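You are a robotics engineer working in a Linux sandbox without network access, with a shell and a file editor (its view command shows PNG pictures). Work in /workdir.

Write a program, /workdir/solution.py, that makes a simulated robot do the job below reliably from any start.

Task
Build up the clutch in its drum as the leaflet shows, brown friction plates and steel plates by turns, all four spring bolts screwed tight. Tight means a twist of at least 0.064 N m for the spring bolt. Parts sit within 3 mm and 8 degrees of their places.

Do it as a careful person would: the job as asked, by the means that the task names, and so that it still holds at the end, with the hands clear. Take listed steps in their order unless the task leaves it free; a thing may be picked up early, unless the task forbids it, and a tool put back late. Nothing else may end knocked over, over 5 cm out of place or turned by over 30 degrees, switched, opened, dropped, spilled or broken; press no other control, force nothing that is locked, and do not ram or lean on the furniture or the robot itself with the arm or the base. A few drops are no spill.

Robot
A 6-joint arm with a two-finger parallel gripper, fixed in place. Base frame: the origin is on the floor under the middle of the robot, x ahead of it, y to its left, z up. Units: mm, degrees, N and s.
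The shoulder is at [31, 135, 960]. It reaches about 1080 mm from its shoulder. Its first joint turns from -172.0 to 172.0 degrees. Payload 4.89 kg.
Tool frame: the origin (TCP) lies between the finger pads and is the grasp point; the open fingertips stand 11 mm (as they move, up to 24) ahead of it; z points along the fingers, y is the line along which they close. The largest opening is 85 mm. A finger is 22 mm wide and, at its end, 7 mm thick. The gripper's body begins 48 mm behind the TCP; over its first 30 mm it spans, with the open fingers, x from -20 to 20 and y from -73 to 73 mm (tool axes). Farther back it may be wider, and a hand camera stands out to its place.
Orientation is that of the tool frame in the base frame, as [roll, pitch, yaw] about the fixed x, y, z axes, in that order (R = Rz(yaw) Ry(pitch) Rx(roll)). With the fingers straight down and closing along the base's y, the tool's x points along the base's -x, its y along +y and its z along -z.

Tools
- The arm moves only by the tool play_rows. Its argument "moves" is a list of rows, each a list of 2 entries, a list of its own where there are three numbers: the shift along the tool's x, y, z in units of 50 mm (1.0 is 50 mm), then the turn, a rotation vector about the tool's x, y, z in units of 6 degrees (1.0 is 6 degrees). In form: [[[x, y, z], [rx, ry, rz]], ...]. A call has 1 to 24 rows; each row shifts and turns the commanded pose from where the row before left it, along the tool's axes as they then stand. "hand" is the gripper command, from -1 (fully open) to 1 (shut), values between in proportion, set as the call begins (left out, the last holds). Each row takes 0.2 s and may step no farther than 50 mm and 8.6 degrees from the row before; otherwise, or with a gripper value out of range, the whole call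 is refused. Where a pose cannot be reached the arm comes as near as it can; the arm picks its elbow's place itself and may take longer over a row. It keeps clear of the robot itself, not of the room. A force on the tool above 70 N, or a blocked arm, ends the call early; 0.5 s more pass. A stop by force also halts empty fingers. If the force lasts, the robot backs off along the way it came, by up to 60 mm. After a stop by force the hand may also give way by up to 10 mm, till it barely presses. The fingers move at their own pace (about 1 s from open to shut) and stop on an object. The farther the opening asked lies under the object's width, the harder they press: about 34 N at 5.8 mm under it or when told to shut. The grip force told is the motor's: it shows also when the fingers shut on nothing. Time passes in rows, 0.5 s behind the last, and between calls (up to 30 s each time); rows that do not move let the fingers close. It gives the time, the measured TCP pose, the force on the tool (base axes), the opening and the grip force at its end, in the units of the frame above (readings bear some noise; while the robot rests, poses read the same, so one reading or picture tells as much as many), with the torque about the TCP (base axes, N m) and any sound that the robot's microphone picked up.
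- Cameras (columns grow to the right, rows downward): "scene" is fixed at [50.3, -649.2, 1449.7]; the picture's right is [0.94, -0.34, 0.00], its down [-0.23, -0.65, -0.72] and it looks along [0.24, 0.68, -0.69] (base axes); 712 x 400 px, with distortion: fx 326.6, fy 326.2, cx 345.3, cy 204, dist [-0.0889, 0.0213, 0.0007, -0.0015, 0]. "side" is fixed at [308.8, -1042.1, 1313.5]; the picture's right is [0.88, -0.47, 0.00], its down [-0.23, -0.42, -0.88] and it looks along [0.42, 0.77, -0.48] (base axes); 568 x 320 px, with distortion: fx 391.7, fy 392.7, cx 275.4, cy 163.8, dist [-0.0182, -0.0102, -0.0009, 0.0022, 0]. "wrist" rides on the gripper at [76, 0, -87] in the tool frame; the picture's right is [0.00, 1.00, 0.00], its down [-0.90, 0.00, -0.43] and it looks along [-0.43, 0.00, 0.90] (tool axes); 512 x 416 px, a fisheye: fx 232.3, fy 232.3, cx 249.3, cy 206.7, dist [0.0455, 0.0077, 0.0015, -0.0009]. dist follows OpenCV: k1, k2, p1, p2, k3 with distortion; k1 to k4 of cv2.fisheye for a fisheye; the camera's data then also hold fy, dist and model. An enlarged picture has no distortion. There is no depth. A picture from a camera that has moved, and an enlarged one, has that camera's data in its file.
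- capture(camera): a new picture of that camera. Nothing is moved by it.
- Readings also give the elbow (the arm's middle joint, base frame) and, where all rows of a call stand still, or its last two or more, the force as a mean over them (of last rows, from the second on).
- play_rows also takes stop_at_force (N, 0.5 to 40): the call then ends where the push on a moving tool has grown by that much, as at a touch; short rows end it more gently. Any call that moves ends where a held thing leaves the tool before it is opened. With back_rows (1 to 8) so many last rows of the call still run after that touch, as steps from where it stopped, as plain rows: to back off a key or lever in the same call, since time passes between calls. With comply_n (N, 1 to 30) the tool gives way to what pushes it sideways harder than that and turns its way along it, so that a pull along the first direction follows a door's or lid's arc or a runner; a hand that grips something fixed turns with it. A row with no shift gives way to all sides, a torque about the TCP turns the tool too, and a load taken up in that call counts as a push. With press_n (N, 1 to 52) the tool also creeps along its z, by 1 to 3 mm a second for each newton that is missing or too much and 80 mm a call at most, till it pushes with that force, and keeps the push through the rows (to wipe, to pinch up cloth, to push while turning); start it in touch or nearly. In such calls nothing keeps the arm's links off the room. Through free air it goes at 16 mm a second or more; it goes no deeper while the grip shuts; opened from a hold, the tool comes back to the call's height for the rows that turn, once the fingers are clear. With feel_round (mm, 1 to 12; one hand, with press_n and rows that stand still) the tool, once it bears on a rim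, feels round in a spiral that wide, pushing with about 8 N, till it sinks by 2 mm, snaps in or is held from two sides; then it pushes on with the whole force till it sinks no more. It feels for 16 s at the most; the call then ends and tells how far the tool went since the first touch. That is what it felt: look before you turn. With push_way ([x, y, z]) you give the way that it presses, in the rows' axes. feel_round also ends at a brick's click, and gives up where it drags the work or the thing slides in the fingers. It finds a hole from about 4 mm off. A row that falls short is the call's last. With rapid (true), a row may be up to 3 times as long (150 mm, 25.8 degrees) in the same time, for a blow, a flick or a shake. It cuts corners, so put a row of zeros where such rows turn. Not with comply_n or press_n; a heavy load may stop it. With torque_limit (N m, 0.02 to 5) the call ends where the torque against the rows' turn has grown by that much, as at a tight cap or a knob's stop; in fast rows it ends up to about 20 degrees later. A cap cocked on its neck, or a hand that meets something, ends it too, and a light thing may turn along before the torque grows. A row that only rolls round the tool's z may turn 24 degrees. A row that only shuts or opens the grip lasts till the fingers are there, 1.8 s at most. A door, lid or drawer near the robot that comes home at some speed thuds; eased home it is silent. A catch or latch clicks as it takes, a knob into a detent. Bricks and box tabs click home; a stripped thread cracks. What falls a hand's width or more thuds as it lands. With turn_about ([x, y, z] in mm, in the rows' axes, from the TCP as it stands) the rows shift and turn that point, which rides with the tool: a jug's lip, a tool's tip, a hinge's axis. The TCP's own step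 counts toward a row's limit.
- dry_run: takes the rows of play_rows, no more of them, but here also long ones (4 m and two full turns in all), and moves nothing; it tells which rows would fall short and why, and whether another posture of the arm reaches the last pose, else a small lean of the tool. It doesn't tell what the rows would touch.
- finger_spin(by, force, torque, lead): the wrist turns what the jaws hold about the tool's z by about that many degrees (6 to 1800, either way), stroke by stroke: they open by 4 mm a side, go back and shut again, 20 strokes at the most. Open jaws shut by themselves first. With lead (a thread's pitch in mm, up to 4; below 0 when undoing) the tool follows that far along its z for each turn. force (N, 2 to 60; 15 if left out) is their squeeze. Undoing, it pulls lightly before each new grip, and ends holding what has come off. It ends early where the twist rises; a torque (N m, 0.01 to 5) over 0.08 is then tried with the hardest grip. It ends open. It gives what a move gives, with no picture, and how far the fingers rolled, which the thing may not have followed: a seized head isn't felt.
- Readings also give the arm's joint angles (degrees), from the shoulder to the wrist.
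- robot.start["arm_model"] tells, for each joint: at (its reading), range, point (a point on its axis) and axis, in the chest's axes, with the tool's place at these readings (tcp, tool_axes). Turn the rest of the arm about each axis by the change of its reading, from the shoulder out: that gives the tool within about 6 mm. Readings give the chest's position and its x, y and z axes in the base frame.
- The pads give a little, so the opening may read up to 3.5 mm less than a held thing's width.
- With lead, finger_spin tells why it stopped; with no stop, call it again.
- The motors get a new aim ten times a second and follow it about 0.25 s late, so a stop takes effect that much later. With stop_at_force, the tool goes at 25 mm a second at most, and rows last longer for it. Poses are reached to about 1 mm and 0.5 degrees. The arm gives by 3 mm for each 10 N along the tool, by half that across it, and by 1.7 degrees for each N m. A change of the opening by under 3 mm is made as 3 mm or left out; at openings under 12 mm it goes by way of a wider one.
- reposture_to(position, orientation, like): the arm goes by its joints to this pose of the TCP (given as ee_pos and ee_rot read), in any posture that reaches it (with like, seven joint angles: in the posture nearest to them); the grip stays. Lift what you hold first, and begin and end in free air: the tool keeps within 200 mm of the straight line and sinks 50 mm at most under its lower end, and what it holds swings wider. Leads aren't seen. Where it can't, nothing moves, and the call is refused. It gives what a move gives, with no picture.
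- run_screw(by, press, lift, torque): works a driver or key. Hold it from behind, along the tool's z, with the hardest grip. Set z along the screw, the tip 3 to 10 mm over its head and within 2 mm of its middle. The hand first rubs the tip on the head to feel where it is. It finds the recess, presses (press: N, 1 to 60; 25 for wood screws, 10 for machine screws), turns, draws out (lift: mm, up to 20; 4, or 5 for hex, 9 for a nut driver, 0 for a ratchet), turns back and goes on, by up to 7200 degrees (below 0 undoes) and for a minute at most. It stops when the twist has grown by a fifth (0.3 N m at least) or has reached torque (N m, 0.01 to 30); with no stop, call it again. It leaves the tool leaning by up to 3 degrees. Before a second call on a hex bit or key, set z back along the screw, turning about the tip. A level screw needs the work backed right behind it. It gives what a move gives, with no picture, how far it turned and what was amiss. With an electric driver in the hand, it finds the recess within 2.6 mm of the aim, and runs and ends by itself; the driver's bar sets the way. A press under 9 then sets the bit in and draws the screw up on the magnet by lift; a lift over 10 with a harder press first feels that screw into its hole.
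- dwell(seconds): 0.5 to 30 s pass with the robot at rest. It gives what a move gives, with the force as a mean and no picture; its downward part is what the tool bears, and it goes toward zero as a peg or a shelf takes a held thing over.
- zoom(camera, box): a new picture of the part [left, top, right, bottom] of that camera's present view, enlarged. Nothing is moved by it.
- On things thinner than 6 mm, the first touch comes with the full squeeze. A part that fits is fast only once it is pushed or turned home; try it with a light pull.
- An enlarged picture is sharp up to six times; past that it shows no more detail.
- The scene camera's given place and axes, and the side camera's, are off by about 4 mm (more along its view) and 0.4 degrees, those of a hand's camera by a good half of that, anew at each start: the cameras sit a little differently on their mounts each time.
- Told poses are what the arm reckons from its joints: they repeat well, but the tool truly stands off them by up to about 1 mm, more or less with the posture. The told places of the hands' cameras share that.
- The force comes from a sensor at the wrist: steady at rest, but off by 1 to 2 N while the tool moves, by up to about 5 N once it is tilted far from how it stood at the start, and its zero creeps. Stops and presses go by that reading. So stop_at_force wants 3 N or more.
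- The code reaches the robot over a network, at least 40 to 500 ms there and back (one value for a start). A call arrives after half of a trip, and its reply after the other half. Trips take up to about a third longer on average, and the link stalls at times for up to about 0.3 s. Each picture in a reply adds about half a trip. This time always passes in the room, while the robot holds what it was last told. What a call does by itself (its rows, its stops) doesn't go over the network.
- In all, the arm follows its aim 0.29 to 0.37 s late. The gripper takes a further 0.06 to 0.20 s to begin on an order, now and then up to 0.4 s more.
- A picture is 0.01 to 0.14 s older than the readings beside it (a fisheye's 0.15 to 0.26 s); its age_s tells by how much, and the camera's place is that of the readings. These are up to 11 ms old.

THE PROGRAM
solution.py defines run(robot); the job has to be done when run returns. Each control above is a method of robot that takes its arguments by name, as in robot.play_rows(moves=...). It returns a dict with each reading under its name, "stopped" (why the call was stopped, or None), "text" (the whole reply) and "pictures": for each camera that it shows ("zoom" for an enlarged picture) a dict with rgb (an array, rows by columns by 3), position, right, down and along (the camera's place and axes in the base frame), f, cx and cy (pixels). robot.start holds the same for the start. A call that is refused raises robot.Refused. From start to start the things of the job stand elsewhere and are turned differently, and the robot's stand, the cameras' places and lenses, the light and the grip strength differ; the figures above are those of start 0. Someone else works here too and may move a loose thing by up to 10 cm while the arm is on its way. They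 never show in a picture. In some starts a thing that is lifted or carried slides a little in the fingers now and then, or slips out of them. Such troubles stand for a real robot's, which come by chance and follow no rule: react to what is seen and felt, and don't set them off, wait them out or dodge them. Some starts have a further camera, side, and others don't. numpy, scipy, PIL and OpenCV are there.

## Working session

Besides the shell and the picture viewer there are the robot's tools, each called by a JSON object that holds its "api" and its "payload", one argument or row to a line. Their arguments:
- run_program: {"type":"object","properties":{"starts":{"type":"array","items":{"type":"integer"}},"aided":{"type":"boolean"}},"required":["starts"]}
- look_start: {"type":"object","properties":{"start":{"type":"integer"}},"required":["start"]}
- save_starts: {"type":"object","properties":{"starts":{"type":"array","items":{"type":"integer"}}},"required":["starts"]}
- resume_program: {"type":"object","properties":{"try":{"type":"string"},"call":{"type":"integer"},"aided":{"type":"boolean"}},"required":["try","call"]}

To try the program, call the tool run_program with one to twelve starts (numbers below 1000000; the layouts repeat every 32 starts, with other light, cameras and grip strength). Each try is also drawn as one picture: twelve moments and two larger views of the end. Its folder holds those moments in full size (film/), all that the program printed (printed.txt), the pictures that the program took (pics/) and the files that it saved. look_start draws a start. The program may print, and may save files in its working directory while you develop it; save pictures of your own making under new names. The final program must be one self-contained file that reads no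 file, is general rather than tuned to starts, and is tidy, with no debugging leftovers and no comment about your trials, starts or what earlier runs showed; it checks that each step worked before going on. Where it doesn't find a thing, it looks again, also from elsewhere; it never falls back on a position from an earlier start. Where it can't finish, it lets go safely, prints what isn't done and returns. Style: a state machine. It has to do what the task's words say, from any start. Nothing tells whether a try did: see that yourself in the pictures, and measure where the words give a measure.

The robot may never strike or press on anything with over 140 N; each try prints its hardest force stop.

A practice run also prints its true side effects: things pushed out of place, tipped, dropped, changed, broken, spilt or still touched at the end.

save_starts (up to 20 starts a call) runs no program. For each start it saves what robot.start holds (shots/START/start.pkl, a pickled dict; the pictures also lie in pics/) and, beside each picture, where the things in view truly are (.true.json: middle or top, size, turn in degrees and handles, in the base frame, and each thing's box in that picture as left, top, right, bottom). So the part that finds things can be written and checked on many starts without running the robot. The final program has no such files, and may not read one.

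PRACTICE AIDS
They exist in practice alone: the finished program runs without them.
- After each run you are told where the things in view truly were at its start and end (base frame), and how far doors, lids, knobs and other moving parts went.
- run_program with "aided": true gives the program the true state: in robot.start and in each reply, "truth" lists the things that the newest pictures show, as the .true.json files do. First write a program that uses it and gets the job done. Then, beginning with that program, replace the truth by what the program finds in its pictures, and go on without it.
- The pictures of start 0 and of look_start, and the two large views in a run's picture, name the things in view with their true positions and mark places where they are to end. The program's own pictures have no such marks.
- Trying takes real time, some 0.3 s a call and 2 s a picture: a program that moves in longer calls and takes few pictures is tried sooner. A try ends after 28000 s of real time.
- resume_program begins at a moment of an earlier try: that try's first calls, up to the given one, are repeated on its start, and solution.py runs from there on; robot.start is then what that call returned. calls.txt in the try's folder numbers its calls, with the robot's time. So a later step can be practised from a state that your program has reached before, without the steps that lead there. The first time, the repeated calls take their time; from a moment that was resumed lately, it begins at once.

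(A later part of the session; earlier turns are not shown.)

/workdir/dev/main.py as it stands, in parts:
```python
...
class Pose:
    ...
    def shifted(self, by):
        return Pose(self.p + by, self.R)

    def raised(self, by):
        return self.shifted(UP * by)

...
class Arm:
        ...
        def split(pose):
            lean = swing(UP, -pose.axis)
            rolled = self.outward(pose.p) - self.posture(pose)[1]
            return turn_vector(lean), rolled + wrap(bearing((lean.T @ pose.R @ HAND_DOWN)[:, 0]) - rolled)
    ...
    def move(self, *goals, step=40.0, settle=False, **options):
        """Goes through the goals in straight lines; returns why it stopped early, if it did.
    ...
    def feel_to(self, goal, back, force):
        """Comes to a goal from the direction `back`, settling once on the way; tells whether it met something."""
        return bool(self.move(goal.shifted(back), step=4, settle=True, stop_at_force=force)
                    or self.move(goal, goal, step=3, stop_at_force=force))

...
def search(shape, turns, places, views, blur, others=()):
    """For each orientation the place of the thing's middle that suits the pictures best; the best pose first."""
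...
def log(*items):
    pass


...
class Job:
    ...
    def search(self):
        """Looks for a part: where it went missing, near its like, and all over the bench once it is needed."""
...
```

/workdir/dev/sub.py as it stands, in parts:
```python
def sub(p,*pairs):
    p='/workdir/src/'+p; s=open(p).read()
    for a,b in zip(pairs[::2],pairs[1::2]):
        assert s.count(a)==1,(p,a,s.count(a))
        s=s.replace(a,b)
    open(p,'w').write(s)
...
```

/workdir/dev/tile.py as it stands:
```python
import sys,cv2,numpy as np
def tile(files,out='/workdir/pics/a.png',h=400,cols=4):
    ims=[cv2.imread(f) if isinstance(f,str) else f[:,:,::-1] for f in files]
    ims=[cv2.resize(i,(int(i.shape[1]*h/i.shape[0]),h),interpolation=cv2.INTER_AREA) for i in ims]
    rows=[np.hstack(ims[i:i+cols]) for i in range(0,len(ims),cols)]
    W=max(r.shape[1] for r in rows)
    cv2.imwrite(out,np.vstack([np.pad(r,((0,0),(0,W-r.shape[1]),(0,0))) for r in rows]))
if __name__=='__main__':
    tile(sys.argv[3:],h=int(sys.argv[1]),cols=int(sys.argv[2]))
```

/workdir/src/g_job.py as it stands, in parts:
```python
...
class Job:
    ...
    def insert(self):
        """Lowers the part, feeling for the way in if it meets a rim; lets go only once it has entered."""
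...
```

```bash
cd /workdir; sed -n 330,640p src/g_job.py; cat dev/t_dev.py dev/t_quick.py dev/t_stop.py
```

```text
                                     (parts, False, -1.5), (parts + blocking, True, -1.5)):
            plans = [(*self.plan(thing, aside, least), thing) for thing in things]
            cost, self.grip, self.part = min(plans, key=lambda plan: plan[0], default=(np.inf, None, None))
            if self.grip:
                self.aside = aside
                if not parts:
                    self.clues[self.step] = [self.part.middle]
                log('choose', self.part, aside, cost)
                return self.locate
        if parts:
            raise GiveUp(f'there is no room to grip the {self.step.name}')
        self.wanted = self.step
        return self.search

    def plan(self, part, aside, least):
        """The best grip on a part, with its cost; a spring may be taken by either end."""
        plans = []
        for part.pose in [part.pose] + [part.pose @ Pose(UP * SPRING_LENGTH, turn([180, 0, 0]))] * (part.shape is SPRING):
            plans.append((*plan_grip(self.arm, self.bench, part, not aside, least, self.tried), part.pose))
        cost, grip, part.pose = min(plans, key=lambda plan: plan[0])
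        return cost, grip

    def locate(self):
        """Measures the chosen part from close by, the last time from where the hand sets out for it."""
        bench, part = self.bench, self.part
        shape, tool = part.shape, part.pose @ self.grip.tool
        self.arm.set_hand(max(self.grip.entry, 60))
        radius = shape.radius + 14
        views = []
        if shape in (SPRING, BOLT):
            yaw = self.yaw_of(tool)
            views.append(self.view_from(self.pointing_at(part.middle, 90, yaw - np.copysign(100, yaw)), part.middle, radius))
        views.append(self.view_from(self.arm.drawn_in(tool.shifted(-70 * tool.axis)), part.middle, radius))
        others = bench.in_front(part.middle, part)
        spread = [2, 2, 2, 6, 6, 8] if shape in (SPRING, BOLT) else [2, 2, 2, 2, 2, 3]
        pose, share = fit(shape, part.pose, views, spread, 3.0, others)
        log('locate', Thing(shape, pose), pose(shape.middle) - part.middle, share)
        if share < FOUND[shape] + 0.15:
            pose, share = max((pose, share), identify(shape, part.middle, views, resting_turns(shape), 9, 8, others), key=lambda found: found[1])
            log('again', Thing(shape, pose), share)
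        if share < FOUND[shape]:
            bench.loose.remove(part)
            bench.not_there.append(part)
            return self.lose_sight_of(part.middle)
        part.pose = at_rest(shape, pose)
        _, self.grip = self.plan(part, self.aside, -1.5)
        if not self.grip or (bench.lying_on(part) and self.tries < TRIES / 2):
            return self.choose
        return self.grasp

    def grasp(self):
        arm, part, grip = self.arm, self.part, self.grip
        tool = part.pose @ grip.tool
        log('grasp', 'lean', between(-tool.axis, UP), 'entry', grip.entry, 'cost', grip.cost, 'flush' * grip.flush)
        self.tried.append(tool)
        arm.set_hand(grip.entry)
        way_in = arm.drawn_in(tool.shifted(-70 * tool.axis))
        if np.linalg.norm(arm.aim.p - way_in.p) > 12 or np.linalg.norm(arm.aim.R - way_in.R) > 0.3:
            self.travel(way_in)
        stopped = (arm.move(way_in, tool.shifted(-36 * tool.axis), settle=True)
                   or arm.feel_to(tool.raised(3.5 * grip.flush), -18 * tool.axis, 5))
        short = (tool.p - arm.pose.p) @ tool.axis
        log('down', stopped, short, arm.pose.p - tool.p)
        if stopped and short > 2.0 + 3.5 * grip.flush:
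            arm.move(way_in)
            return self.choose
        if grip.flush:
            arm.move(tool.raised(-4), step=1, stop_at_force=3)
            arm.move(arm.aim.raised(-2.5 if grip.inside else -1.0))
            log('flush', arm.pose.p - tool.p, turn_vector(arm.pose.R @ tool.R.T) @ tool.R, arm.force, np.array(arm.reading['ft_torque']) * 10)
        arm.set_hand(grip.hold)
        log('gripped', arm.opening, arm.reading['grasp_force'])
        if not grip.inside and not arm.pinches(grip.width):
            arm.set_hand(grip.entry)
            arm.move(way_in)
            return self.choose
        self.in_hand = grip.centred(arm.pose.inv @ part.pose)
        self.bench.loose.remove(part)
        if part.shape is HUB and part.pose.p[2] < self.bench.top + 3:
            self.bare_top.append(at_height(part.pose.p, self.bench.top))
        arm.move(arm.aim.raised(22), step=8)
        return self.dropped if arm.lost_load else self.put_aside if self.aside else self.carry

    def dropped(self):
        """The part has left the hand: just now if the hand felt it go, else anywhere since it was taken."""
        arm, source = self.arm, self.part.middle
        log('dropped', arm.reading['stopped'], arm.pose)
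        here = (arm.pose @ self.in_hand)(self.part.shape.middle)
        places = [here] if arm.lost_load or apart(here, source) < 60 else [source, (source + here) / 2, here]
        self.in_hand = None
        arm.rest()
        arm.set_hand(self.grip.release)
        arm.move(arm.drawn_in(arm.aim.raised(40)))
        return self.lose_sight_of(*places)

    def measure_held(self, view, others=()):
        """Measures the part in the hand, where it may have slid; tells whether it is there."""
        shape, slender = self.part.shape, self.part.shape in (SPRING, BOLT)
        guess, axes = view.tool @ self.in_hand, view.tool.R
        spread = {SPRING: [0.7, 0.4, 0.7, 0.5, 2, 0.5], BOLT: [0.7, 0.4, 0.7, 0.2, 0.2 if self.part.pose.tilt < 1 else 2, 4]}.get(shape, [2, 1, 2, 2, 3, 3])
        pose, share = fit(shape, guess, [view], spread, 1.5 if slender else 3.0, others, axes)
        log('held', shape, (pose(shape.middle) - guess(shape.middle)) @ axes, turn_vector(pose.R @ guess.R.T) @ axes, share)
        least = FOUND[shape] - 0.1 * slender
        if share < least + 0.05:
            shifts = grid(9, 1.5).reshape(-1, 3) @ axes[:, [0, 2, 1]].T
            places = guess(shape.middle) + shifts[np.hypot(*shifts[:, :2].T) < (2.2 if slender else np.inf)]
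            turns = [turn(angle * axes[:, 1]) @ guess.R for angle in range(-24, 25, 4)]
            slid, better = best_fit(shape, turns, places, [view], 1.5, spread, others, axes)
            log('slid', (slid(shape.middle) - guess(shape.middle)) @ axes, turn_vector(slid.R @ guess.R.T) @ axes, better)
            if better > (0.85 if shape is SPRING else max(least, share + 0.12)):
                pose, share = slid, better
        if share > least - 0.1 * slender:
            self.in_hand = view.tool.inv @ pose
        return share > least if self.grip.inside else self.arm.pinches(self.grip.width)

    def put_aside(self):
        arm, part = self.arm, self.part
        plans = []
        for cost, p in sorted(self.places_aside(part), key=lambda place: place[0])[:5]:
            extra, seat = plan_release(arm, Surroundings(arm, self.bench, p), self.grip, self.in_hand, self.seats_aside(p))
            plans.append((cost + extra, seat))
        cost, seat = min(plans, key=lambda plan: plan[0], default=(np.inf, None))
        log('aside', cost, seat)
        tool = (seat or part.pose) @ self.in_hand.inv
        if not self.travel(arm.drawn_in(tool.raised(35))):
            return self.dropped
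        if arm.move(tool.raised(14)) or not arm.move(tool.raised(-2.5), step=3, stop_at_force=4):
            arm.rest()
        part.pose = arm.pose @ self.in_hand
        self.let_go()
        self.bench.loose.append(part)
        self.shifted.append(part)
        return self.choose

    def let_go(self):
        arm = self.arm
        arm.set_hand(self.grip.release)
        self.in_hand = None
        arm.move(arm.drawn_in(arm.aim.shifted(-30 * arm.aim.axis)), step=10)

    # -- states: fitting it

    def carry(self):
        """Brings the part over its place in the clutch."""
        surroundings = Surroundings(self.arm, self.bench, self.bench.drum.middle)
        cost, self.seat = plan_release(self.arm, surroundings, self.grip, self.in_hand, self.seats())
        log('carry', cost, self.seat and self.seat.p)
        if not self.seat:
            return self.put_aside
        highest = max(thing.heights.max() for thing in self.clutch)
        over = Pose(at_height(self.seat.p, highest + (16 if self.part.shape in (SPRING, BOLT) else 10)), self.seat.R)
        return self.align if self.travel(over @ self.in_hand.inv) else self.dropped

    def align(self):
        """Measures the held part and its place in one picture, so that the arm's own errors drop out."""
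        arm, bench, shape = self.arm, self.bench, self.part.shape
        before = arm.pose @ self.in_hand
        on_post = shape in (SPRING, BOLT)
        view = self.camera.look(before.p, 34) if on_post else self.camera.look(before.p - UP * 15, 78)
        if not self.measure_held(view, self.clutch):
            return self.dropped
        held = Thing(shape, view.tool @ self.in_hand)
        if np.linalg.norm(held.middle - before(shape.middle)) > 4 or between(held.pose.axis, before.axis) > 6:
            self.count_try(f'the {shape.name} does not stay put in the hand')
            return self.carry
        if on_post:
            guess = level(at_height(self.seat.p, bench.fitted[1].pose.p[2] + POST_TOP))
            pose, share = fit(POST, guess, [view], [1.5, 1.5, 0.1, 0.1, 0.1, 0.1], 2.0, [held])
        else:
            guess = bench.drum.pose
            pose, share = fit(DRUM, guess, [view], [1, 1, 0.3, 0.1, 0.1, 0.2], 1.5, bench.fitted + [held])
        log('place', pose.p - guess.p, share)
        seat = min((seat for _, seat in self.seats()), key=lambda seat: np.linalg.norm(seat.R - self.seat.R) + abs(seat.p[2] - self.seat.p[2]) / 100)
        self.seat = seat.shifted((pose.p - guess.p) * [1, 1, 0] * (share > 0.4))
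        return self.insert

    def insert(self):
        """Lowers the part, feeling for the way in if it meets a rim; lets go only once it has entered."""
        arm, shape = self.arm, self.part.shape
        goal, over = self.seat @ self.in_hand.inv, arm.aim

        def short():
            return arm.pose.p[2] - goal.p[2]
        beyond = {HUB: 1.0, PRESSURE: 1.0, BOLT: 4.0}.get(shape, 0.0)
        stopped = arm.feel_to(goal.raised(-beyond), UP * (over.p[2] - goal.p[2] + beyond - 6), 8)
        log('insert', stopped, short(), arm.pose.p - goal.p, arm.force)
        on_rim = short()
        if on_rim > 1.8 and not arm.lost_load:
            arm.reading = self.robot.play_rows(moves=[STILL] * 2, press_n=8, feel_round=2.5, push_way=(arm.aim.R.T @ -UP).tolist())
            arm.rest()
            log('felt', arm.pose.p - goal.p, arm.force)
            if 1.0 < short() < on_rim - 2:
                arm.move(Pose(at_height(arm.aim.p, goal.p[2]), arm.aim.R), step=2, stop_at_force=10)
                log('felt on', arm.pose.p - goal.p, arm.force)
        entered = abs(short()) < 2.7 if shape is BOLT else short() < (2.5 if shape in (FRICTION, STEEL) else 12)
        if not entered and not arm.lost_load and self.tries < TRIES / 2:
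            self.tries += 1
            arm.move(Pose(at_height(arm.aim.p, over.p[2]), arm.aim.R), step=10)
            return self.carry
        self.let_go()
        return self.verify

    def is_seated(self, pose, final):
        """Whether a part that is seen at a pose lies as it should."""
        shape = self.part.shape
        across, over, tilt = {WASHER: (2.5, 0.65, 5), SPRING: (2.6, 2.5, 8), BOLT: (3.0, 3.0, 12)}.get(shape, (2.8, 1.5, 2))
        if self.tries > TRIES / 3:
            over, tilt = max(over, 2.5), max(tilt, 6)
        off = pose(shape.middle) - final(shape.middle)
        return np.hypot(*off[:2]) < across and -3 < off[2] < over and pose.tilt < tilt

    def verify(self):
        """Checks that the part lies where it belongs."""
        part, shape = self.part, self.part.shape
        final = self.final_pose(shape)
        expected = Pose(final.p + UP * BOLT_REST * (shape is BOLT), self.seat.R)
        views = self.look_into_drum(final.p[2], 52 if shape in (SPRING, BOLT) else 72)
        if shape is BOLT:
            pose, share = identify(BOLT, expected(BOLT.middle), views, UPRIGHT, 3, 5, self.clutch)
        else:
            pose, share = fit(shape, expected, views, [1.5, 1.5, 2, 2, 2, 3], 2.0, self.clutch)
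        log('verify', shape, pose(shape.middle) - expected(shape.middle), pose.tilt, wrap(pose.yaw - expected.yaw), share)
        if share < FOUND[shape] or not self.is_seated(pose, expected):
            other, better = identify(shape, expected(shape.middle) + UP * 20, views, resting_turns(shape), 12, 22, self.clutch)
            log('verify wide', other(shape.middle) - expected(shape.middle), other.tilt, wrap(other.yaw - expected.yaw), better)
            if better > share + 0.05 and other(shape.middle)[2] > expected(shape.middle)[2] - 3:
                pose, share = other, better
        part.pose = pose
        if share < FOUND[shape] - 0.1:
            return self.lose_sight_of(final.p)
        if self.is_seated(pose, expected):
            return self.screw if shape is BOLT else self.accept(level(final.p, pose.yaw), views)
        if shape in (WASHER, FRICTION, STEEL) and apart(pose.p, final.p) < 8 and pose.tilt < 15:
            return self.settle
        self.bench.loose.append(part)
        return self.choose

    def settle(self):
        """Rubs a ring that has caught on a rim to its place, with the fingertips on its face."""
        arm, part = self.arm, self.part
        self.count_try(f'the {part.shape.name} does not go home')
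        opening, final = 22 if part.shape is WASHER else FULL_OPENING, self.final_pose(part.shape)
        twist = wrap(final.yaw - part.pose.yaw, part.shape.period)
        yaw = self.bench.drum.pose.yaw
        touch = Pose(part.pose.p + UP * (part.shape.height + tip_lead(opening)), hand_down(yaw - twist))
        arm.set_hand(opening)
        self.travel(touch.raised(35))
        height = part.pose.p[2] - final.p[2]
        arm.feel_to(touch.raised(-3 - height), UP * (12 + height), 4)
        centre = at_height(final.p, arm.pose.p[2] - 1.0)
        log('settle', arm.pose.p - touch.p, arm.force)
        arm.move(*[Pose(centre + 0.08 * i * heading(50 * i), hand_down(yaw + 2 * np.sin(i / 3))) for i in range(22)], Pose(centre, hand_down(yaw)))
        log('settled', arm.pose.p - touch.p, arm.force)
        arm.move(arm.aim.raised(35), step=10)
        return self.verify

    def screw(self):
        """Turns the bolt in by its head until the twist rises."""
        arm, bolt = self.arm, self.part
        post = self.final_pose(BOLT)
        yaw = arm.outward(post.p) + wrap(bolt.pose.yaw + 30 - arm.outward(post.p), 60)
        tool = Pose(at_height(post.p, bolt.pose.p[2] + FLANGE_TOP + 1.8 + tip_lead(HEAD_WIDTH)), hand_down(yaw))
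        arm.set_hand(HEAD_WIDTH + 9)
        self.travel(tool.raised(25))
        stopped = arm.feel_to(tool, UP * 12, 5)
        log('on head', stopped, arm.pose.p - tool.p)
        for _ in range(4):
            arm.reading = self.robot.finger_spin(by=1200, force=20, torque=TIGHT, lead=THREAD_PITCH)
            log('spin', arm.reading['stopped'], arm.reading['fingers rolled'], arm.pose.p - tool.p)
            if arm.reading['stopped']:
                break
        self.tight = 'torque asked for' in (arm.reading['stopped'] or '')
        arm.rest()
        arm.move(arm.aim.raised(25), step=10)
        return self.inspect

    def inspect(self):
        """A bolt is tight when the twist has risen and its flange is down on the post."""
        post = self.final_pose(BOLT)
        views = self.look_into_drum(post(BOLT.middle)[2], 52)
        pose, share = identify(BOLT, post(BOLT.middle) + UP * 3, views, UPRIGHT, 3, 8, self.clutch)
        log('screwed', pose(BOLT.middle) - post(BOLT.middle), pose.tilt, share)
        seen = share > FOUND[BOLT] - 0.1
        down = pose(BOLT.middle)[2] - post(BOLT.middle)[2] < SCREWED_DOWN * (2 if self.tries > TRIES / 3 else 1)
        if seen and down and self.tight:
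            return self.accept(level(post.p, pose.yaw), views)
        self.count_try('a bolt does not get tight')
        self.part.pose = pose
        return self.screw if seen and apart(pose(BOLT.middle), post.p) < 3 else self.verify

    def finish(self):
        self.travel(self.pointing_at(self.bench.drum.pose([-150, 0, 0]), 300))
        print('The clutch is built up and its four bolts are tight.')


def run(robot):
    job = Job(robot)
    job.work(job.find_drum)


# ======== development trailer ========
import os, pickle, time, sys, io, base64, traceback

def _fmt(x):
    if isinstance(x, Thing): return f'<{x.shape.name.split()[0]} {_fmt(x.middle)} y{x.pose.yaw:.0f} t{x.pose.tilt:.1f}>'
    if isinstance(x, Pose): return f'P{_fmt(x.p)}{_fmt(turn_vector(x.R))}'
    if isinstance(x, np.ndarray): return '[' + ' '.join(f'{v:.1f}' for v in x.ravel()) + ']'
    if isinstance(x, (float, np.floating)): return f'{x:.2f}'
    if isinstance(x, (list, tuple)): return '(' + ', '.join(_fmt(v) for v in x) + ')'
    if isinstance(x, Shape): return x.name.split()[0]
    x = str(x)
    return 'PUSH' if 'as much as was asked' in x else 'TWIST' if 'twist at the wrist rose' in x else x

_LOG = {'f': None, 'r': None, 'e': None, 'depth': 0}

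def log(*items):
    r = _LOG['r']
    print(f'#{r.n} t{r.t:.0f}' if r else '', *[_fmt(i) for i in items], file=_LOG['f'], flush=True)

class Recorder:
    def __init__(s, robot):
        s.robot, s.start, s.Refused, s.n, s.t = robot, robot.start, robot.Refused, 0, 0
        s.f = open('record.pkl', 'wb'); pickle.dump(s.pack(robot.start), s.f)
    @staticmethod
    def pack(r):
        r = dict(r)
        if r.get('pictures'):
            r['pictures'] = {k: {**v, 'rgb': cv2.imencode('.png', v['rgb'])[1]} for k, v in r['pictures'].items()}
        return r
    def __getattr__(s, name):
        def call(**kw):
            s.n += 1
            try: r = getattr(s.robot, name)(**kw)
            except s.Refused as e:
                pickle.dump((name, kw, str(e)), s.f); s.f.flush(); raise
            s.t = r.get('time_s', s.t)
            pickle.dump((name, kw, s.pack(r)), s.f); s.f.flush()
            if r.get('stopped') and not {'stop_at_force', 'torque', 'feel_round'} & set(kw): log('STOPPED', r['stopped'][:110])
            if r.get('heard'): log('SOUND', r['heard'])
            return r
        return call

_G = globals()

def freeze(x):
    names = {id(v): k for k, v in _G.items() if isinstance(v, Shape) or (isinstance(v, type) and v.__module__ == _G['__name__'])}
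    class P(pickle.Pickler):
        def persistent_id(s, o):
            if o is _LOG['r'] and o is not None: return 'robot'
            if isinstance(o, View): return ('view', o.n, o.opening, o.centre.tolist())
            if isinstance(o, Shape) and o.name == 'hand': return 'CAMERA_HOUSING'
            return names.get(id(o))
    f = io.BytesIO(); P(f).dump(x); return f.getvalue()

def thaw(b, robot=None, view=None):
    class U(pickle.Unpickler):
        def persistent_load(s, k): return robot if k == 'robot' else (view and view(*k[1:])) if isinstance(k, tuple) else _G[k]
    return U(io.BytesIO(b)).load()

def _event(kind, name, x):
    if _LOG['e']:
        pickle.dump((kind, name, _LOG['r'].n, freeze(x)), _LOG['e']); _LOG['e'].flush()

_look = Camera.look
def _looked(self, *a):
    v = _look(self, *a); v.n = self.arm.robot.n; v.opening = self.arm.opening; return v
Camera.look = _looked

def _traced(f):
    def g(*a, **k):
        _LOG['depth'] += 1
        try: out = f(*a, **k)
        finally: _LOG['depth'] -= 1
        if not _LOG['depth']: _event(f.__name__, sys._getframe(1).f_code.co_name, (a, k, out))
        return out
    return g
fit, identify = _traced(fit), _traced(identify)

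def _state(f):
    def g(self):
        _event('state', f.__name__, self)
        return f(self)
    g.__name__ = f.__name__
    return g
for _n in ("find_drum survey choose locate search grasp dropped put_aside carry align insert verify screw finish settle inspect").split():
    if hasattr(Job, _n): setattr(Job, _n, _state(getattr(Job, _n)))

_run = run
_RESUME = None

def run(robot):
    _LOG['f'] = open('log.txt', 'w'); _LOG['r'] = Recorder(robot); _LOG['e'] = open('events.pkl', 'wb')
    try:
        if _RESUME:
            _, state, frozen = min(_RESUME, key=lambda r: abs(r[0] - robot.start.get('time_s', 0)))
            job = thaw(base64.b64decode(frozen), _LOG['r'])
            job.arm.__dict__.setdefault('most_roll', 171); job.bench.__dict__.setdefault('not_there', [])
            job.work(getattr(job, state))
        else:
            _run(_LOG['r'])
    except Exception:
        log(traceback.format_exc()[-700:]); print(traceback.format_exc()[-150:])
    log('cpu', time.process_time())

SCREWED_DOWN = 9
_ga = Recorder.__getattr__
def _short(s, name):
    call = _ga(s, name)
    if name != 'finger_spin': return call
    def spin(**kw):
        r = dict(call(**{**kw, 'by': 100})); r['stopped'] = 'the twist at the wrist rose to the torque asked for'; return r
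    return spin
Recorder.__getattr__ = _short

_choose = Job.choose
def _until(self):
    self.__dict__.setdefault('first', len(self.bench.fitted))
    if len(self.bench.fitted) >= self.first + 2: return None
    return _choose(self)
Job.choose = _until
```

```bash
cd /workdir; ls runs | tail -30; cat dev/t_exp.py; for d in runs/036* runs/037*; do echo $d; cat $d/log.txt | cut -c1-170 | head -50; done
```

```text
030_start224
031_start224
031_start225
031_start226
031_start227
031_start228
031_start229
031_start231
031_start232
031_start233
031_start236
031_start237
031_start239
032_start229
033_start229
034_start229
035_start256
035_start257
035_start259
035_start260
035_start261
035_start262
035_start264
035_start266
035_start267
035_start268
035_start270
035_start271
036_start271
037_start271

def _exp(self):
    arm, bench = self.arm, self.bench
    for shape, width, hold in ((FRICTION, 73.3, 78), (STEEL, 66.8, 72)):
        part = min((t for t in bench.loose if t.shape is shape and not bench.lying_on(t)), key=lambda t: apart(t.middle, arm.shoulder))
        rack = min(bench.known(RACK), key=lambda t: apart(t.middle, part.middle))
        yaw = wrap(rack.pose.yaw, 180)
        if shape is STEEL: yaw += wrap(part.pose.yaw - yaw, 30)
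        R = hand_down(yaw)
        arm.set_hand(width - 9)
        self.travel(Pose(part.pose.p + UP * 85, R))
        for room, below in [(9, 1), (9, 2), (9, 3), (9, 4), (9, 5), (9, 6), (5, 2), (5, 3), (5, 4), (5, 5)]:
            arm.set_hand(width - room)
            part.pose = at_rest(shape, fit(shape, part.pose, [self.camera.look(part.middle, 80)], [2, 2, 2, 2, 2, 3], 3.0)[0])
            goal = Pose(at_height(part.pose.p, 757 - below + tip_lead(width)), R)
            s = arm.feel_to(goal, UP * 18, 5)
            z0, f0 = arm.pose.p[2], arm.force[2]
            arm.set_hand(hold)
            a = (s, 757 + tip_lead(width) - z0, f0, 'rise', arm.pose.p[2] - z0, 'f', arm.force[2] - f0, arm.opening, bool(arm.reading['stopped']))
            arm.move(arm.aim.raised(22), step=8)
            arm.move(arm.aim.raised(30), arm.aim.raised(30).shifted([-40, 0, 0]), arm.aim.raised(30), settle=True)
            guess = Pose(arm.pose.p - UP * (tip_lead(width) - 2), part.pose.R)
            pose, share = fit(shape, guess, [self.camera.look(guess.p, 75)], [2, 2, 2, 2, 2, 3], 3.0)
            log('EXP', f'{part.pose.p[2]:.1f}', room, below, a, 'held', pose.p[2] - guess.p[2] + 2, pose.tilt, share)
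            arm.move(goal.raised(15), Pose(at_height(goal.p, 756 + tip_lead(width)), R), step=6)
            arm.set_hand(width - 5)
            arm.move(arm.aim.raised(70), settle=True)
Job.choose = _exp
runs/036_start271
#5 t155 EXP friction board 753.79 underside 758.55 [0.2 0.5 0.9]
#12 t164 EXP 78 -0.50 (-0.45, rise, 0.10, f, -0.16, 78.40, False) held -1.51 2.71 0.10
#22 t179 EXP 78 0.50 (0.25, rise, 0.00, f, 0.11, 78.10, False) held -0.08 1.47 0.07
#32 t196 EXP 78 1.50 (1.75, rise, 0.00, f, 0.36, 78.10, False) held 1.35 1.44 0.09
#42 t211 EXP 78 2.50 (2.75, rise, 0.00, f, -0.05, 78.10, False) held 2.91 1.16 0.11
#52 t227 EXP 78 3.50 (3.15, rise, 0.00, f, 0.26, 78.10, False) held 2.51 0.68 0.10
#62 t243 EXP 78 4.50 (4.05, rise, 0.20, f, 0.21, 78.10, False) held 1.54 0.93 0.12
#72 t259 EXP 78 5.50 (5.85, rise, -0.20, f, -0.14, 77.50, False) held 0.35 0.05 0.70
#82 t275 EXP 78 6.50 (6.55, rise, -0.20, f, -0.14, 77.50, False) held 0.04 0.11 0.72
#92 t291 EXP 76.50 0.50 (0.35, rise, 0.10, f, -0.09, 76.30, False) held -0.82 1.51 0.11
#102 t307 EXP 76.50 2.50 (2.25, rise, 0.00, f, 0.18, 76.30, False) held 0.64 0.86 0.09
#112 t323 EXP 76.50 4.50 (4.85, rise, 0.60, f, 1.23, 77.20, False) held 0.18 1.72 0.10
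#122 t343 EXP steel board 752.64 underside 756.54 [0.2 -0.1 0.6]
#129 t352 EXP 72 -0.50 (-0.37, rise, 0.00, f, -0.03, 72.50, False) held 0.81 1.20 0.10
#139 t368 EXP 72 0.50 (0.53, rise, 0.00, f, -0.13, 72.50, False) held -0.74 1.37 0.10
#149 t384 EXP 72 1.50 (2.63, rise, 0.00, f, 0.16, 72.50, False) held -0.47 1.41 0.09
#159 t400 EXP 72 2.50 (1.83, rise, 0.00, f, -0.32, 71.90, False) held 0.22 0.49 0.08
#169 t416 EXP 72 3.50 (3.73, rise, 0.10, f, 0.56, 71.90, False) held -0.55 1.61 0.07
#179 t432 EXP 72 4.50 (4.03, rise, 0.40, f, 0.62, 72.50, False) held -0.68 0.87 0.08
#189 t448 EXP 72 5.50 (5.93, rise, 0.10, f, -0.54, 71.90, False) held 1.37 1.19 0.72
#199 t464 EXP 72 6.50 (6.33, rise, -0.30, f, -0.49, 71.60, False) held 1.35 0.30 0.92
#203 t469 cpu 4.63
runs/037_start271
#10 t158 EXP 758.6 9 1 (False, 1.36, 0.20, rise, -0.10, f, -0.29, 78.10, False) held 3.62 0.40 0.67
#21 t176 EXP 758.8 9 2 (False, 2.06, 0.30, rise, 0.00, f, -0.03, 78.10, False) held 3.37 0.12 0.69
#32 t194 EXP 758.8 9 3 (False, 2.86, 0.00, rise, -0.10, f, 0.00, 78.40, False) held 3.96 0.23 0.67
#43 t211 EXP 758.7 9 4 (False, 3.36, 2.40, rise, -1.00, f, -1.68, 78.10, False) held 4.91 0.57 0.65
#54 t229 EXP 758.6 9 5 (False, 4.06, 3.60, rise, -0.30, f, -2.00, 78.70, False) held 5.46 0.09 0.71
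#65 t246 EXP 758.9 9 6 (True, 3.56, 0.50, rise, 0.20, f, 0.09, 78.40, False) held 4.52 0.14 0.68
#76 t262 EXP 758.9 5 2 (False, 1.66, 2.30, rise, -0.40, f, -1.56, 78.10, False) held 4.82 0.38 0.66
#87 t280 EXP 758.8 5 3 (False, 1.66, 2.20, rise, -1.20, f, -2.03, 78.10, False) held 4.63 1.15 0.63
#98 t296 EXP 758.7 5 4 (True, 1.66, 0.80, rise, -0.10, f, -1.07, 78.10, False) held 4.34 0.79 0.67
#109 t313 EXP 758.7 5 5 (True, 1.86, 0.20, rise, -0.10, f, -0.49, 77.50, False) held 4.92 0.58 0.69
#122 t337 EXP 756.5 9 1 (False, 0.89, 0.50, rise, 0.50, f, 0.57, 72.50, False) held 1.85 1.41 0.14
#133 t354 EXP 756.5 9 2 (False, 1.69, 1.40, rise, -0.50, f, -1.59, 72.50, False) held 3.77 0.55 0.91
#144 t372 EXP 756.5 9 3 (False, 2.29, 2.60, rise, -1.70, f, -2.13, 72.50, False) held 4.40 1.17 0.68
#155 t389 EXP 756.6 9 4 (False, 2.59, 2.70, rise, -2.00, f, -2.17, 71.90, False) held 4.71 0.98 0.71
#166 t407 EXP 756.5 9 5 (True, 2.39, 0.80, rise, -0.20, f, -0.87, 71.90, False) held 3.69 0.22 0.92
#177 t424 EXP 756.5 9 6 (True, 2.39, 1.00, rise, -0.20, f, -0.74, 71.90, False) held 3.83 0.23 0.92
#188 t441 EXP 756.5 5 2 (False, 2.99, 0.30, rise, -0.30, f, -0.36, 71.60, False) held 3.87 0.27 0.90
#199 t458 EXP 756.5 5 3 (False, 3.09, 0.20, rise, -0.30, f, -0.72, 71.60, False) held 4.33 0.28 0.91
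#210 t474 EXP 756.5 5 4 (False, 3.09, 3.00, rise, -0.90, f, -2.48, 72.80, False) held 4.81 1.20 0.70
#221 t491 EXP 756.6 5 5 (False, 3.19, 3.20, rise, -2.10, f, -2.77, 72.50, False) held 4.74 1.19 0.69
#224 t497 cpu 2.98
```

```bash
cd /workdir; grep -n -B6 -A8 "STOPPED" runs/035_start267/log.txt | cut -c1-200 | head -60; cat dev/replay.py | head -70
```

```text
91-#119 t235 verify steel [0.4 0.3 0.1] 0.18 0.03 0.82
92-#119 t235 hub 0.04 0.88
93-#119 t235 choose <friction [911.2 256.6 758.3] y25 t0.5> False 2.85
94-#122 t250 locate <friction [910.8 256.9 759.0] y24 t0.4> [-0.5 0.3 0.7] 0.69
95-#122 t250 grasp lean 0.00 entry 68.30 cost 2.00 
96-#126 t258 down False 0.87 [0.4 0.3 0.9]
97:#127 t259 STOPPED stopped in row 1: the force on the tool passed its limit at 70 N (the readings are from after the stop); the c
98-#127 t259 gripped 77.90 0.10
99-#128 t260 carry 0.01 [920.2 -165.7 806.4]
100-#130 t264 held friction [0.2 0.4 -0.5] [0.8 0.1 0.0] 0.10
101-#130 t264 slid [6.5 -0.4 -4.4] [0.4 -23.3 -0.5] 0.15
102-#130 t264 dropped None P[920.1 -166.6 855.0][31.5 177.1 1.2]
103-#138 t278 identify [910.8 255.0 758.0] <friction [911.5 254.9 758.7] y24 t0.1> 0.91 2
104-#138 t278 choose <friction [763.9 94.2 758.1] y15 t0.5> False 5.37
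105-#141 t294 locate <friction [764.1 93.8 758.9] y14 t0.3> [0.1 -0.4 0.7] 0.68
"""replays a recorded try offline against the present sources; stops at the record's end or at a differing call"""
import sys,pickle,subprocess,glob,numpy as np,cv2,types,json
sys.path.insert(0,'/workdir/dev')
src=''.join(open(f).read() for f in sorted(glob.glob('/workdir/src/[a-z]_*.py')))+open('/workdir/dev/t_dev.py').read()
import os
path=f'/tmp/replay_lib_{os.getpid()}.py'; open(path,'w').write(src)
L=types.ModuleType('L'); L.__file__=path; sys.modules['L']=L; exec(compile(src,path,'exec'),L.__dict__)
from tile import tile
class End(BaseException): pass
def unpack(r):
    if isinstance(r,dict) and r.get('pictures'):
        r=dict(r); r['pictures']={k:{**v,'rgb':cv2.imdecode(v['rgb'],1)} for k,v in r['pictures'].items()}
    return r
def records(run):
    f=open(f'/workdir/runs/{run}/record.pkl','rb'); out=[]
    while True:
        try: out.append(pickle.load(f))
        except (EOFError,pickle.UnpicklingError): return out
class Replay:
    class Refused(Exception): pass
    def __init__(s,run,until=1e9):
        s.rec=records(run); s.start=unpack(s.rec[0]); s.n=0; s.t=0; s.until=until
    def __getattr__(s,name):
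        def call(**kw):
            if s.n+1>=len(s.rec) or s.n>=s.until: raise End('end of record')
            n,k,r=s.rec[s.n+1]
            if n!=name: raise End(f'call {s.n+1}: {name} instead of {n}')
            s.n+=1
            if isinstance(r,str): raise s.Refused(r)
            s.t=r.get('time_s',s.t)
            return unpack(r)
        return call
VIEWS=[]
_look=L.Camera.look
def look(self,*a):
    v=_look(self,*a); VIEWS.append(v); del VIEWS[:-40]; return v
L.Camera.look=look
JOBS=[]
_init=L.Job.__init__
def init(self,r): JOBS.append(self); _init(self,r)
L.Job.__init__=init
def replay(run,until=1e9,quiet=False,events=False):
    L._LOG['e']=open(f'/workdir/runs/{run}/events.pkl','wb') if events else None
    r=Replay(run,until); L._LOG['r']=r; L._LOG['f']=open('/dev/null','w') if quiet else sys.stdout; VIEWS.clear()
    try: L._run(r)
    except End as e:
        if not quiet: print('stopped:',e)
    L._LOG['f']=sys.stdout
    return JOBS[-1]
def draw(view,things,scale=2,others=None,blue=False,dot=1):
    im=view.image if not blue else np.dstack([view.blue]*3)*0.6+view.image*0.4
    im=cv2.resize(im.clip(0,255).astype(np.uint8),None,fx=scale,fy=scale,interpolation=cv2.INTER_CUBIC)
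    for t in things:
        shape,pose=t
        e=L.visible_edges(shape,pose,view,[o for o in (things if others is None else others) if o is not t and tuple(o)[0] is not L.RACK])
        if not len(e): continue
        e=L.placed(e,pose)
        px,n,f=view.match(shape,e,3.0)
        p=view.pixels(e[:,:3]); ok=f&(abs(((px-p)*n).sum(1))<max(1,(0.5 if shape is L.SPRING else 0.25)/view.grain(pose.p)))
        for q,k in zip(p,ok):
            cv2.circle(im,tuple(((q+0.5)*scale*16-8).astype(int).tolist()),int(12*scale*dot),(0,255,0) if k else (255,0,0),-1,cv2.LINE_AA,4)
    return im
def truth_of(n):
    T={}
    for f in glob.glob(f'/workdir/shots/{n%32}/pics/*.true.json'):
        for x in json.load(open(f))['things']: T[(x['name'],tuple(x['centre']))]=x
    return list(T.values())
def crop(v,things,p,r,size=300,others=(),blue=False,scale=3):
    p=np.array(p,float); im=draw(v,things,scale,others,blue,max(0.6,2.2*2*r/v.grain(p)/size))
    c=(v.pixels(p)+0.5)*scale-0.5; s=r/v.grain(p)*scale; h=size/2
```

```bash
cd /workdir; python3 - <<'E'
import re,glob,numpy as np
from collections import defaultdict
Z=defaultdict(list)
for f in sorted(glob.glob('runs/03[15]_*/log.txt')):
    t=open(f).read()
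    m=re.search(r'touch \S+ <drum \[(\S+) (\S+) (\S+)\]',t)
    zs=defaultdict(list)
    for k,z in re.findall(r'locate <(friction|steel) \[\S+ \S+ (\S+)\]',t):
        z=float(z)-(1.75 if k=='friction' else 1.0)
        if abs(z-757)<3.3: zs[k].append(round(z-757,1)); Z[k].append(z-757)
    print(f.split('/')[1], m and round(float(m.group(3))-40.55,1), dict(zs))
for k in Z: print(k,np.mean(Z[k]),np.std(Z[k]))
E
```

```text
031_start224 739.8 {'friction': [0.6, 0.6, 0.8, 0.2], 'steel': [-0.8, -0.9, -0.9]}
031_start225 739.7 {'friction': [0.0, 0.0, 0.1, -0.0], 'steel': [-0.9, -0.8, -0.8]}
031_start226 739.8 {'friction': [0.6, 0.6, 0.0, 0.1], 'steel': [-0.8, -0.8, -0.8]}
031_start227 740.2 {'friction': [0.2, 0.6, 0.8, 0.8, 0.6], 'steel': [-0.2, -0.2, -0.3]}
031_start228 739.9 {'friction': [0.2, 0.5, 0.5, 0.2], 'steel': [-0.8, -0.7, -0.3]}
031_start229 739.9 {'friction': [1.5, 0.6, 1.0], 'steel': [-0.5, -0.7]}
031_start231 739.6 {'friction': [0.0, -0.1, 0.0, -0.0], 'steel': [-0.9, -1.1, -1.2]}
031_start232 739.7 {'friction': [-0.0, 0.0, -0.1, -0.0], 'steel': [-0.8, -0.7, -1.4]}
031_start233 739.4 {'friction': [0.6, 1.2, 0.9, 0.5], 'steel': [-1.0, -1.1, -1.1]}
031_start236 739.5 {'friction': [1.0, 0.6, 1.1, 0.6, 1.1], 'steel': [-0.9, -1.2, -1.0]}
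031_start237 739.7 {'friction': [0.2, 0.9, 0.5, 0.2], 'steel': [-0.9, -0.8, -0.9]}
031_start239 739.4 {'friction': [0.1, -0.5, 0.0, -0.0], 'steel': [-1.4, -1.1, -1.3]}
035_start256 739.8 {'friction': [0.1, 0.0, -0.0, 0.1], 'steel': [-0.8, -0.8, -0.9]}
035_start257 739.7 {'friction': [-0.4, -0.5, -0.2, -0.4], 'steel': [-1.1, -0.8, -1.2]}
035_start259 739.9 {'friction': [0.4, 0.1, -0.0, 0.4], 'steel': [-0.8, -0.5, -0.6]}
035_start260 739.9 {'friction': [0.1, 0.6, 1.0, 1.0], 'steel': [-0.9, -0.9, -0.7]}
035_start261 738.5 {'friction': [0.2, 0.2, 0.4, -0.5], 'steel': [-1.9, -2.2, -2.0]}
035_start262 739.6 {'friction': [-0.1, -0.1, -0.2, 0.0], 'steel': [-1.4, -1.1, -0.9]}
035_start264 739.4 {'friction': [-0.0, -0.4, -0.2, -0.4], 'steel': [-1.3, -1.2, -1.3]}
035_start266 739.2 {'friction': [-0.2, -0.4, -0.4, -0.4], 'steel': [-1.4, -0.9, -1.4]}
035_start267 739.2 {'friction': [-0.0, 0.2, 0.1, 0.5, 0.4, 0.2, -0.0], 'steel': [-1.3, -0.9, -1.3, -1.2]}
035_start268 740.0 {'friction': [0.4, 1.0, 0.5, 0.5], 'steel': [-0.8, -0.8, -0.7]}
035_start270 740.0 {'friction': [0.5, 1.1, 0.5, 0.2], 'steel': [-0.7, -0.4, -0.4]}
035_start271 740.0 {'friction': [1.6, 1.9, 1.0, 1.5, 1.6, 1.8, 1.2], 'steel': [-0.5, -0.7, -0.5]}
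friction 0.36650485436892655 0.5300846401326791
steel -0.9333333333333245 0.37155828016013315
```

```bash
cd /workdir; cat dev/sub.py; grep -n "flush" src/g_job.py
```

```text
def sub(p,*pairs):
    p='/workdir/src/'+p; s=open(p).read()
    for a,b in zip(pairs[::2],pairs[1::2]):
        assert s.count(a)==1,(p,a,s.count(a))
        s=s.replace(a,b)
    open(p,'w').write(s)
def between(p,a,b,new):
    p='/workdir/src/'+p; s=open(p).read()
    assert s.count(a)==1,(a,s.count(a))
    i=s.index(a); j=s.index(b,i) if b else len(s)
    open(p,'w').write(s[:i]+new+s[j:])
383:        log('grasp', 'lean', between(-tool.axis, UP), 'entry', grip.entry, 'cost', grip.cost, 'flush' * grip.flush)
390:                   or arm.feel_to(tool.raised(3.5 * grip.flush), -18 * tool.axis, 5))
393:        if stopped and short > 2.0 + 3.5 * grip.flush:
396:        if grip.flush:
399:            log('flush', arm.pose.p - tool.p, turn_vector(arm.pose.R @ tool.R.T) @ tool.R, arm.force, np.array(arm.reading['ft_torque']) * 10)
```

```bash
cd /workdir; python3 - <<'E'
import sys; sys.path.insert(0,'dev')
from sub import *
sub('g_job.py',
"""        stopped = (arm.move(way_in, tool.shifted(-36 * tool.axis), settle=True)
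                   or arm.feel_to(tool.raised(3.5 * grip.flush), -18 * tool.axis, 5))
""",
"""        # Inside a ring the fingers' sloping backs limit the depth, so they are sent a little too deep.
        goal = tool.raised(3.5 if grip.flush else -1.5 * grip.inside)
        stopped = arm.move(way_in, tool.shifted(-36 * tool.axis), settle=True) or arm.feel_to(goal, -18 * tool.axis, 5)
""")
E
cat dev/slips.py; python3 dev/slips.py 15 | cut -c1-220
```

```text
import sys,re,glob,numpy as np
def vecs(l): return [np.array(v.split(),float) for v in re.findall(r'\[([-\d. ]+)\]',l)]
lifts=0
for f in sorted(glob.glob('/workdir/runs/*/log.txt')):
    if int(f.split('/')[-2][:3])<int(sys.argv[1]): continue
    L=[l for l in open(f) if l[0]=='#' and len(l.split())>2]; src=None
    for i,l in enumerate(L):
        w=l.split(); k=w[2]
        if k in('locate','again'): src=vecs(l)[0]; name=w[3][1:]
        if k=='gripped': lifts+=1; g=w[3:5]; t0=float(w[1][1:])
        if k=='dropped' and src is not None:
            p=vecs(l)[0]; nxt=next((x for x in L[i:] if x.split()[2]=='choose'),'')
            print(f.split('/')[-2],w[0],name,g,'felt' if 'left' in l else 'seen',np.round(p-src),f'dt{float(w[1][1:])-t0:.0f}','->',' '.join(nxt.split()[3:4]),np.round(vecs(nxt)[0]-src) if nxt else '')
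print(lifts)
016_start106 #112 steel ['72.50', '0.00'] seen [-12. 221. 100.] dt5 -> <steel [-0.  2.  0.]
016_start106 #131 steel ['71.90', '0.00'] seen [-12. 219.  99.] dt5 -> <steel [-0.  1.  0.]
016_start106 #150 steel ['72.50', '0.10'] seen [-12. 217. 101.] dt4 -> <steel [-2.  1. -0.]
016_start106 #169 steel ['71.90', '0.10'] seen [-12. 216. 100.] dt5 -> <steel [-1.  0. -0.]
016_start106 #188 steel ['71.90', '0.10'] seen [-12. 215. 101.] dt5 -> <steel [-0.  1.  1.]
016_start106 #207 steel ['71.90', '0.00'] seen [-10. 214. 101.] dt5 -> <steel [-0.  0.  0.]
016_start106 #226 steel ['71.90', '0.10'] seen [-11. 213. 102.] dt4 -> <steel [-1.  1.  1.]
016_start106 #245 steel ['71.90', '0.00'] seen [-11. 212. 100.] dt4 -> <steel [ 0. -0. -0.]
016_start106 #264 steel ['71.90', '0.00'] seen [-11. 213. 100.] dt4 -> <steel [-1.  1.  0.]
016_start106 #283 steel ['71.90', '0.10'] seen [-11. 212. 101.] dt5 -> <steel [-1.  1.  1.]
016_start106 #302 steel ['71.90', '0.10'] seen [-10. 209. 101.] dt5 -> <steel [-0.  1.  0.]
016_start106 #321 steel ['71.90', '0.10'] seen [-10. 208. 101.] dt5 ->  
016_start37 #86 friction ['78.50', '0.30'] seen [  -0. -389.   97.] dt5 -> <friction [-159.   14.   -0.]
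016_start41 #358 spring ['18.80', '17.30'] felt [ 28.  13. 119.] dt3 ->  
016_start44 #93 friction ['78.00', '0.10'] seen [  -4. -425.   97.] dt5 -> <friction [  13. -149.    0.]
016_start70 #53 washer ['37.20', '20.00'] felt [ 0. -0. 43.] dt2 -> <washer [-34.   0. -15.]
020_start106 #122 friction ['78.90', '0.00'] seen [  -3. -254.   93.] dt4 -> <friction [-175.  131.   -1.]
020_start107 #351 pressure ['20.80', '36.00'] felt [ 20. -10. 126.] dt3 -> <pressure [ 1. -1.  0.]
020_start141 #134 friction ['77.70', '0.00'] seen [  21. -400.   95.] dt5 -> <friction [-153. -156.   -2.]
020_start141 #193 friction ['78.40', '0.40'] seen [  22. -398.   96.] dt5 -> <friction [   7. -149.   -2.]
020_start142 #75 hub ['63.70', '34.80'] felt [ 56. -30. 104.] dt3 -> <hub [-7. -0.  0.]
020_start163 #333 spring ['18.70', '6.10'] felt [-0.  0. 45.] dt1 -> <spring [0. 0. 1.]
020_start163 #667 bolt ['20.90', '22.20'] felt [-0. 25. 70.] dt4 -> <bolt [-0. 16. -1.]
020_start32 #219 friction ['78.90', '0.60'] seen [ 127. -420.   98.] dt6 -> <friction [ 0. -3. -0.]
020_start37 #90 friction ['78.50', '0.00'] seen [ 158. -403.   95.] dt5 -> <friction [160. -14.   0.]
020_start44 #353 bolt ['12.00', '26.40'] felt [ 0.  1. 52.] dt2 -> <bolt [ -3. 119.  13.]
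020_start70 #48 washer ['37.50', '22.40'] felt [57.  6. 90.] dt3 -> <washer [-39.  -6. -12.]
025_start70 #76 washer ['35.10', '19.10'] felt [-1. -0. 39.] dt1 -> <washer [-0. -1. -1.]
028_start70 #25 washer ['35.70', '17.90'] felt [ 0.  0. 38.] dt1 -> <washer [ 0. -1.  1.]
028_start70 #57 washer ['35.10', '18.60'] felt [-0. -0. 38.] dt1 -> <washer [-0. -1.  2.]
030_start224 #64 hub ['63.60', '23.30'] felt [192. -87. 104.] dt5 -> <hub [58. -6.  3.]
031_start224 #238 pressure ['20.90', '22.80'] felt [ 32.  48. 108.] dt4 -> <pressure [ 2. -1. -0.]
031_start224 #255 pressure ['20.90', '22.60'] felt [-0.  1. 44.] dt1 -> <pressure [-0.  0. -0.]
031_start227 #166 friction ['78.40', '0.20'] seen [ 126. -422.  101.] dt6 -> <friction [160.  -7.   0.]
031_start236 #216 friction ['79.20', '0.20'] seen [ 141. -261.   97.] dt5 -> <friction [ 0.  0. -0.]
031_start236 #373 bolt ['12.40', '25.90'] felt [ 68.  61. 135.] dt3 -> <bolt [ -3. 119.  13.]
032_start229 #15 steel ['72.50', '0.10'] seen [  3. 449.  99.] dt15 -> <steel [-5.  3.  1.]
033_start229 #12 steel ['14.80', '32.10'] felt [-70. 477. 110.] dt9 -> <steel [  7. 508.  -5.]
035_start261 #46 washer ['37.60', '28.20'] felt [-0. -0. 48.] dt2 -> <washer [-0. -0.  1.]
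035_start266 #41 washer ['35.30', '20.10'] felt [172.  19.  92.] dt4 -> <washer [119.  -3. -12.]
035_start266 #200 pressure ['20.70', '33.10'] felt [-39. -96.  58.] dt4 -> <steel [107.  16. -11.]
035_start266 #258 pressure ['20.70', '33.00'] felt [ 96. 247. 116.] dt4 ->  
035_start267 #130 friction ['77.90', '0.10'] seen [   9. -424.   96.] dt5 -> <friction [-147. -163.   -1.]
035_start267 #203 friction ['78.30', '0.90'] seen [   7. -421.   98.] dt5 -> <friction [ 1.  0. -1.]
035_start267 #279 friction ['77.90', '0.10'] seen [ 169. -409.   97.] dt5 -> <friction [-0. -1.  0.]
035_start271 #85 friction ['78.10', '0.00'] seen [ 139. -404.   94.] dt6 -> <friction [157.  33.  -0.]
035_start271 #224 friction ['78.40', '0.20'] seen [ 111. -256.   97.] dt4 -> <friction [ 1. -2. -1.]
035_start271 #243 friction ['78.40', '0.80'] seen [ 110. -254.   96.] dt4 -> <friction [ 1. -1. -1.]
921
```

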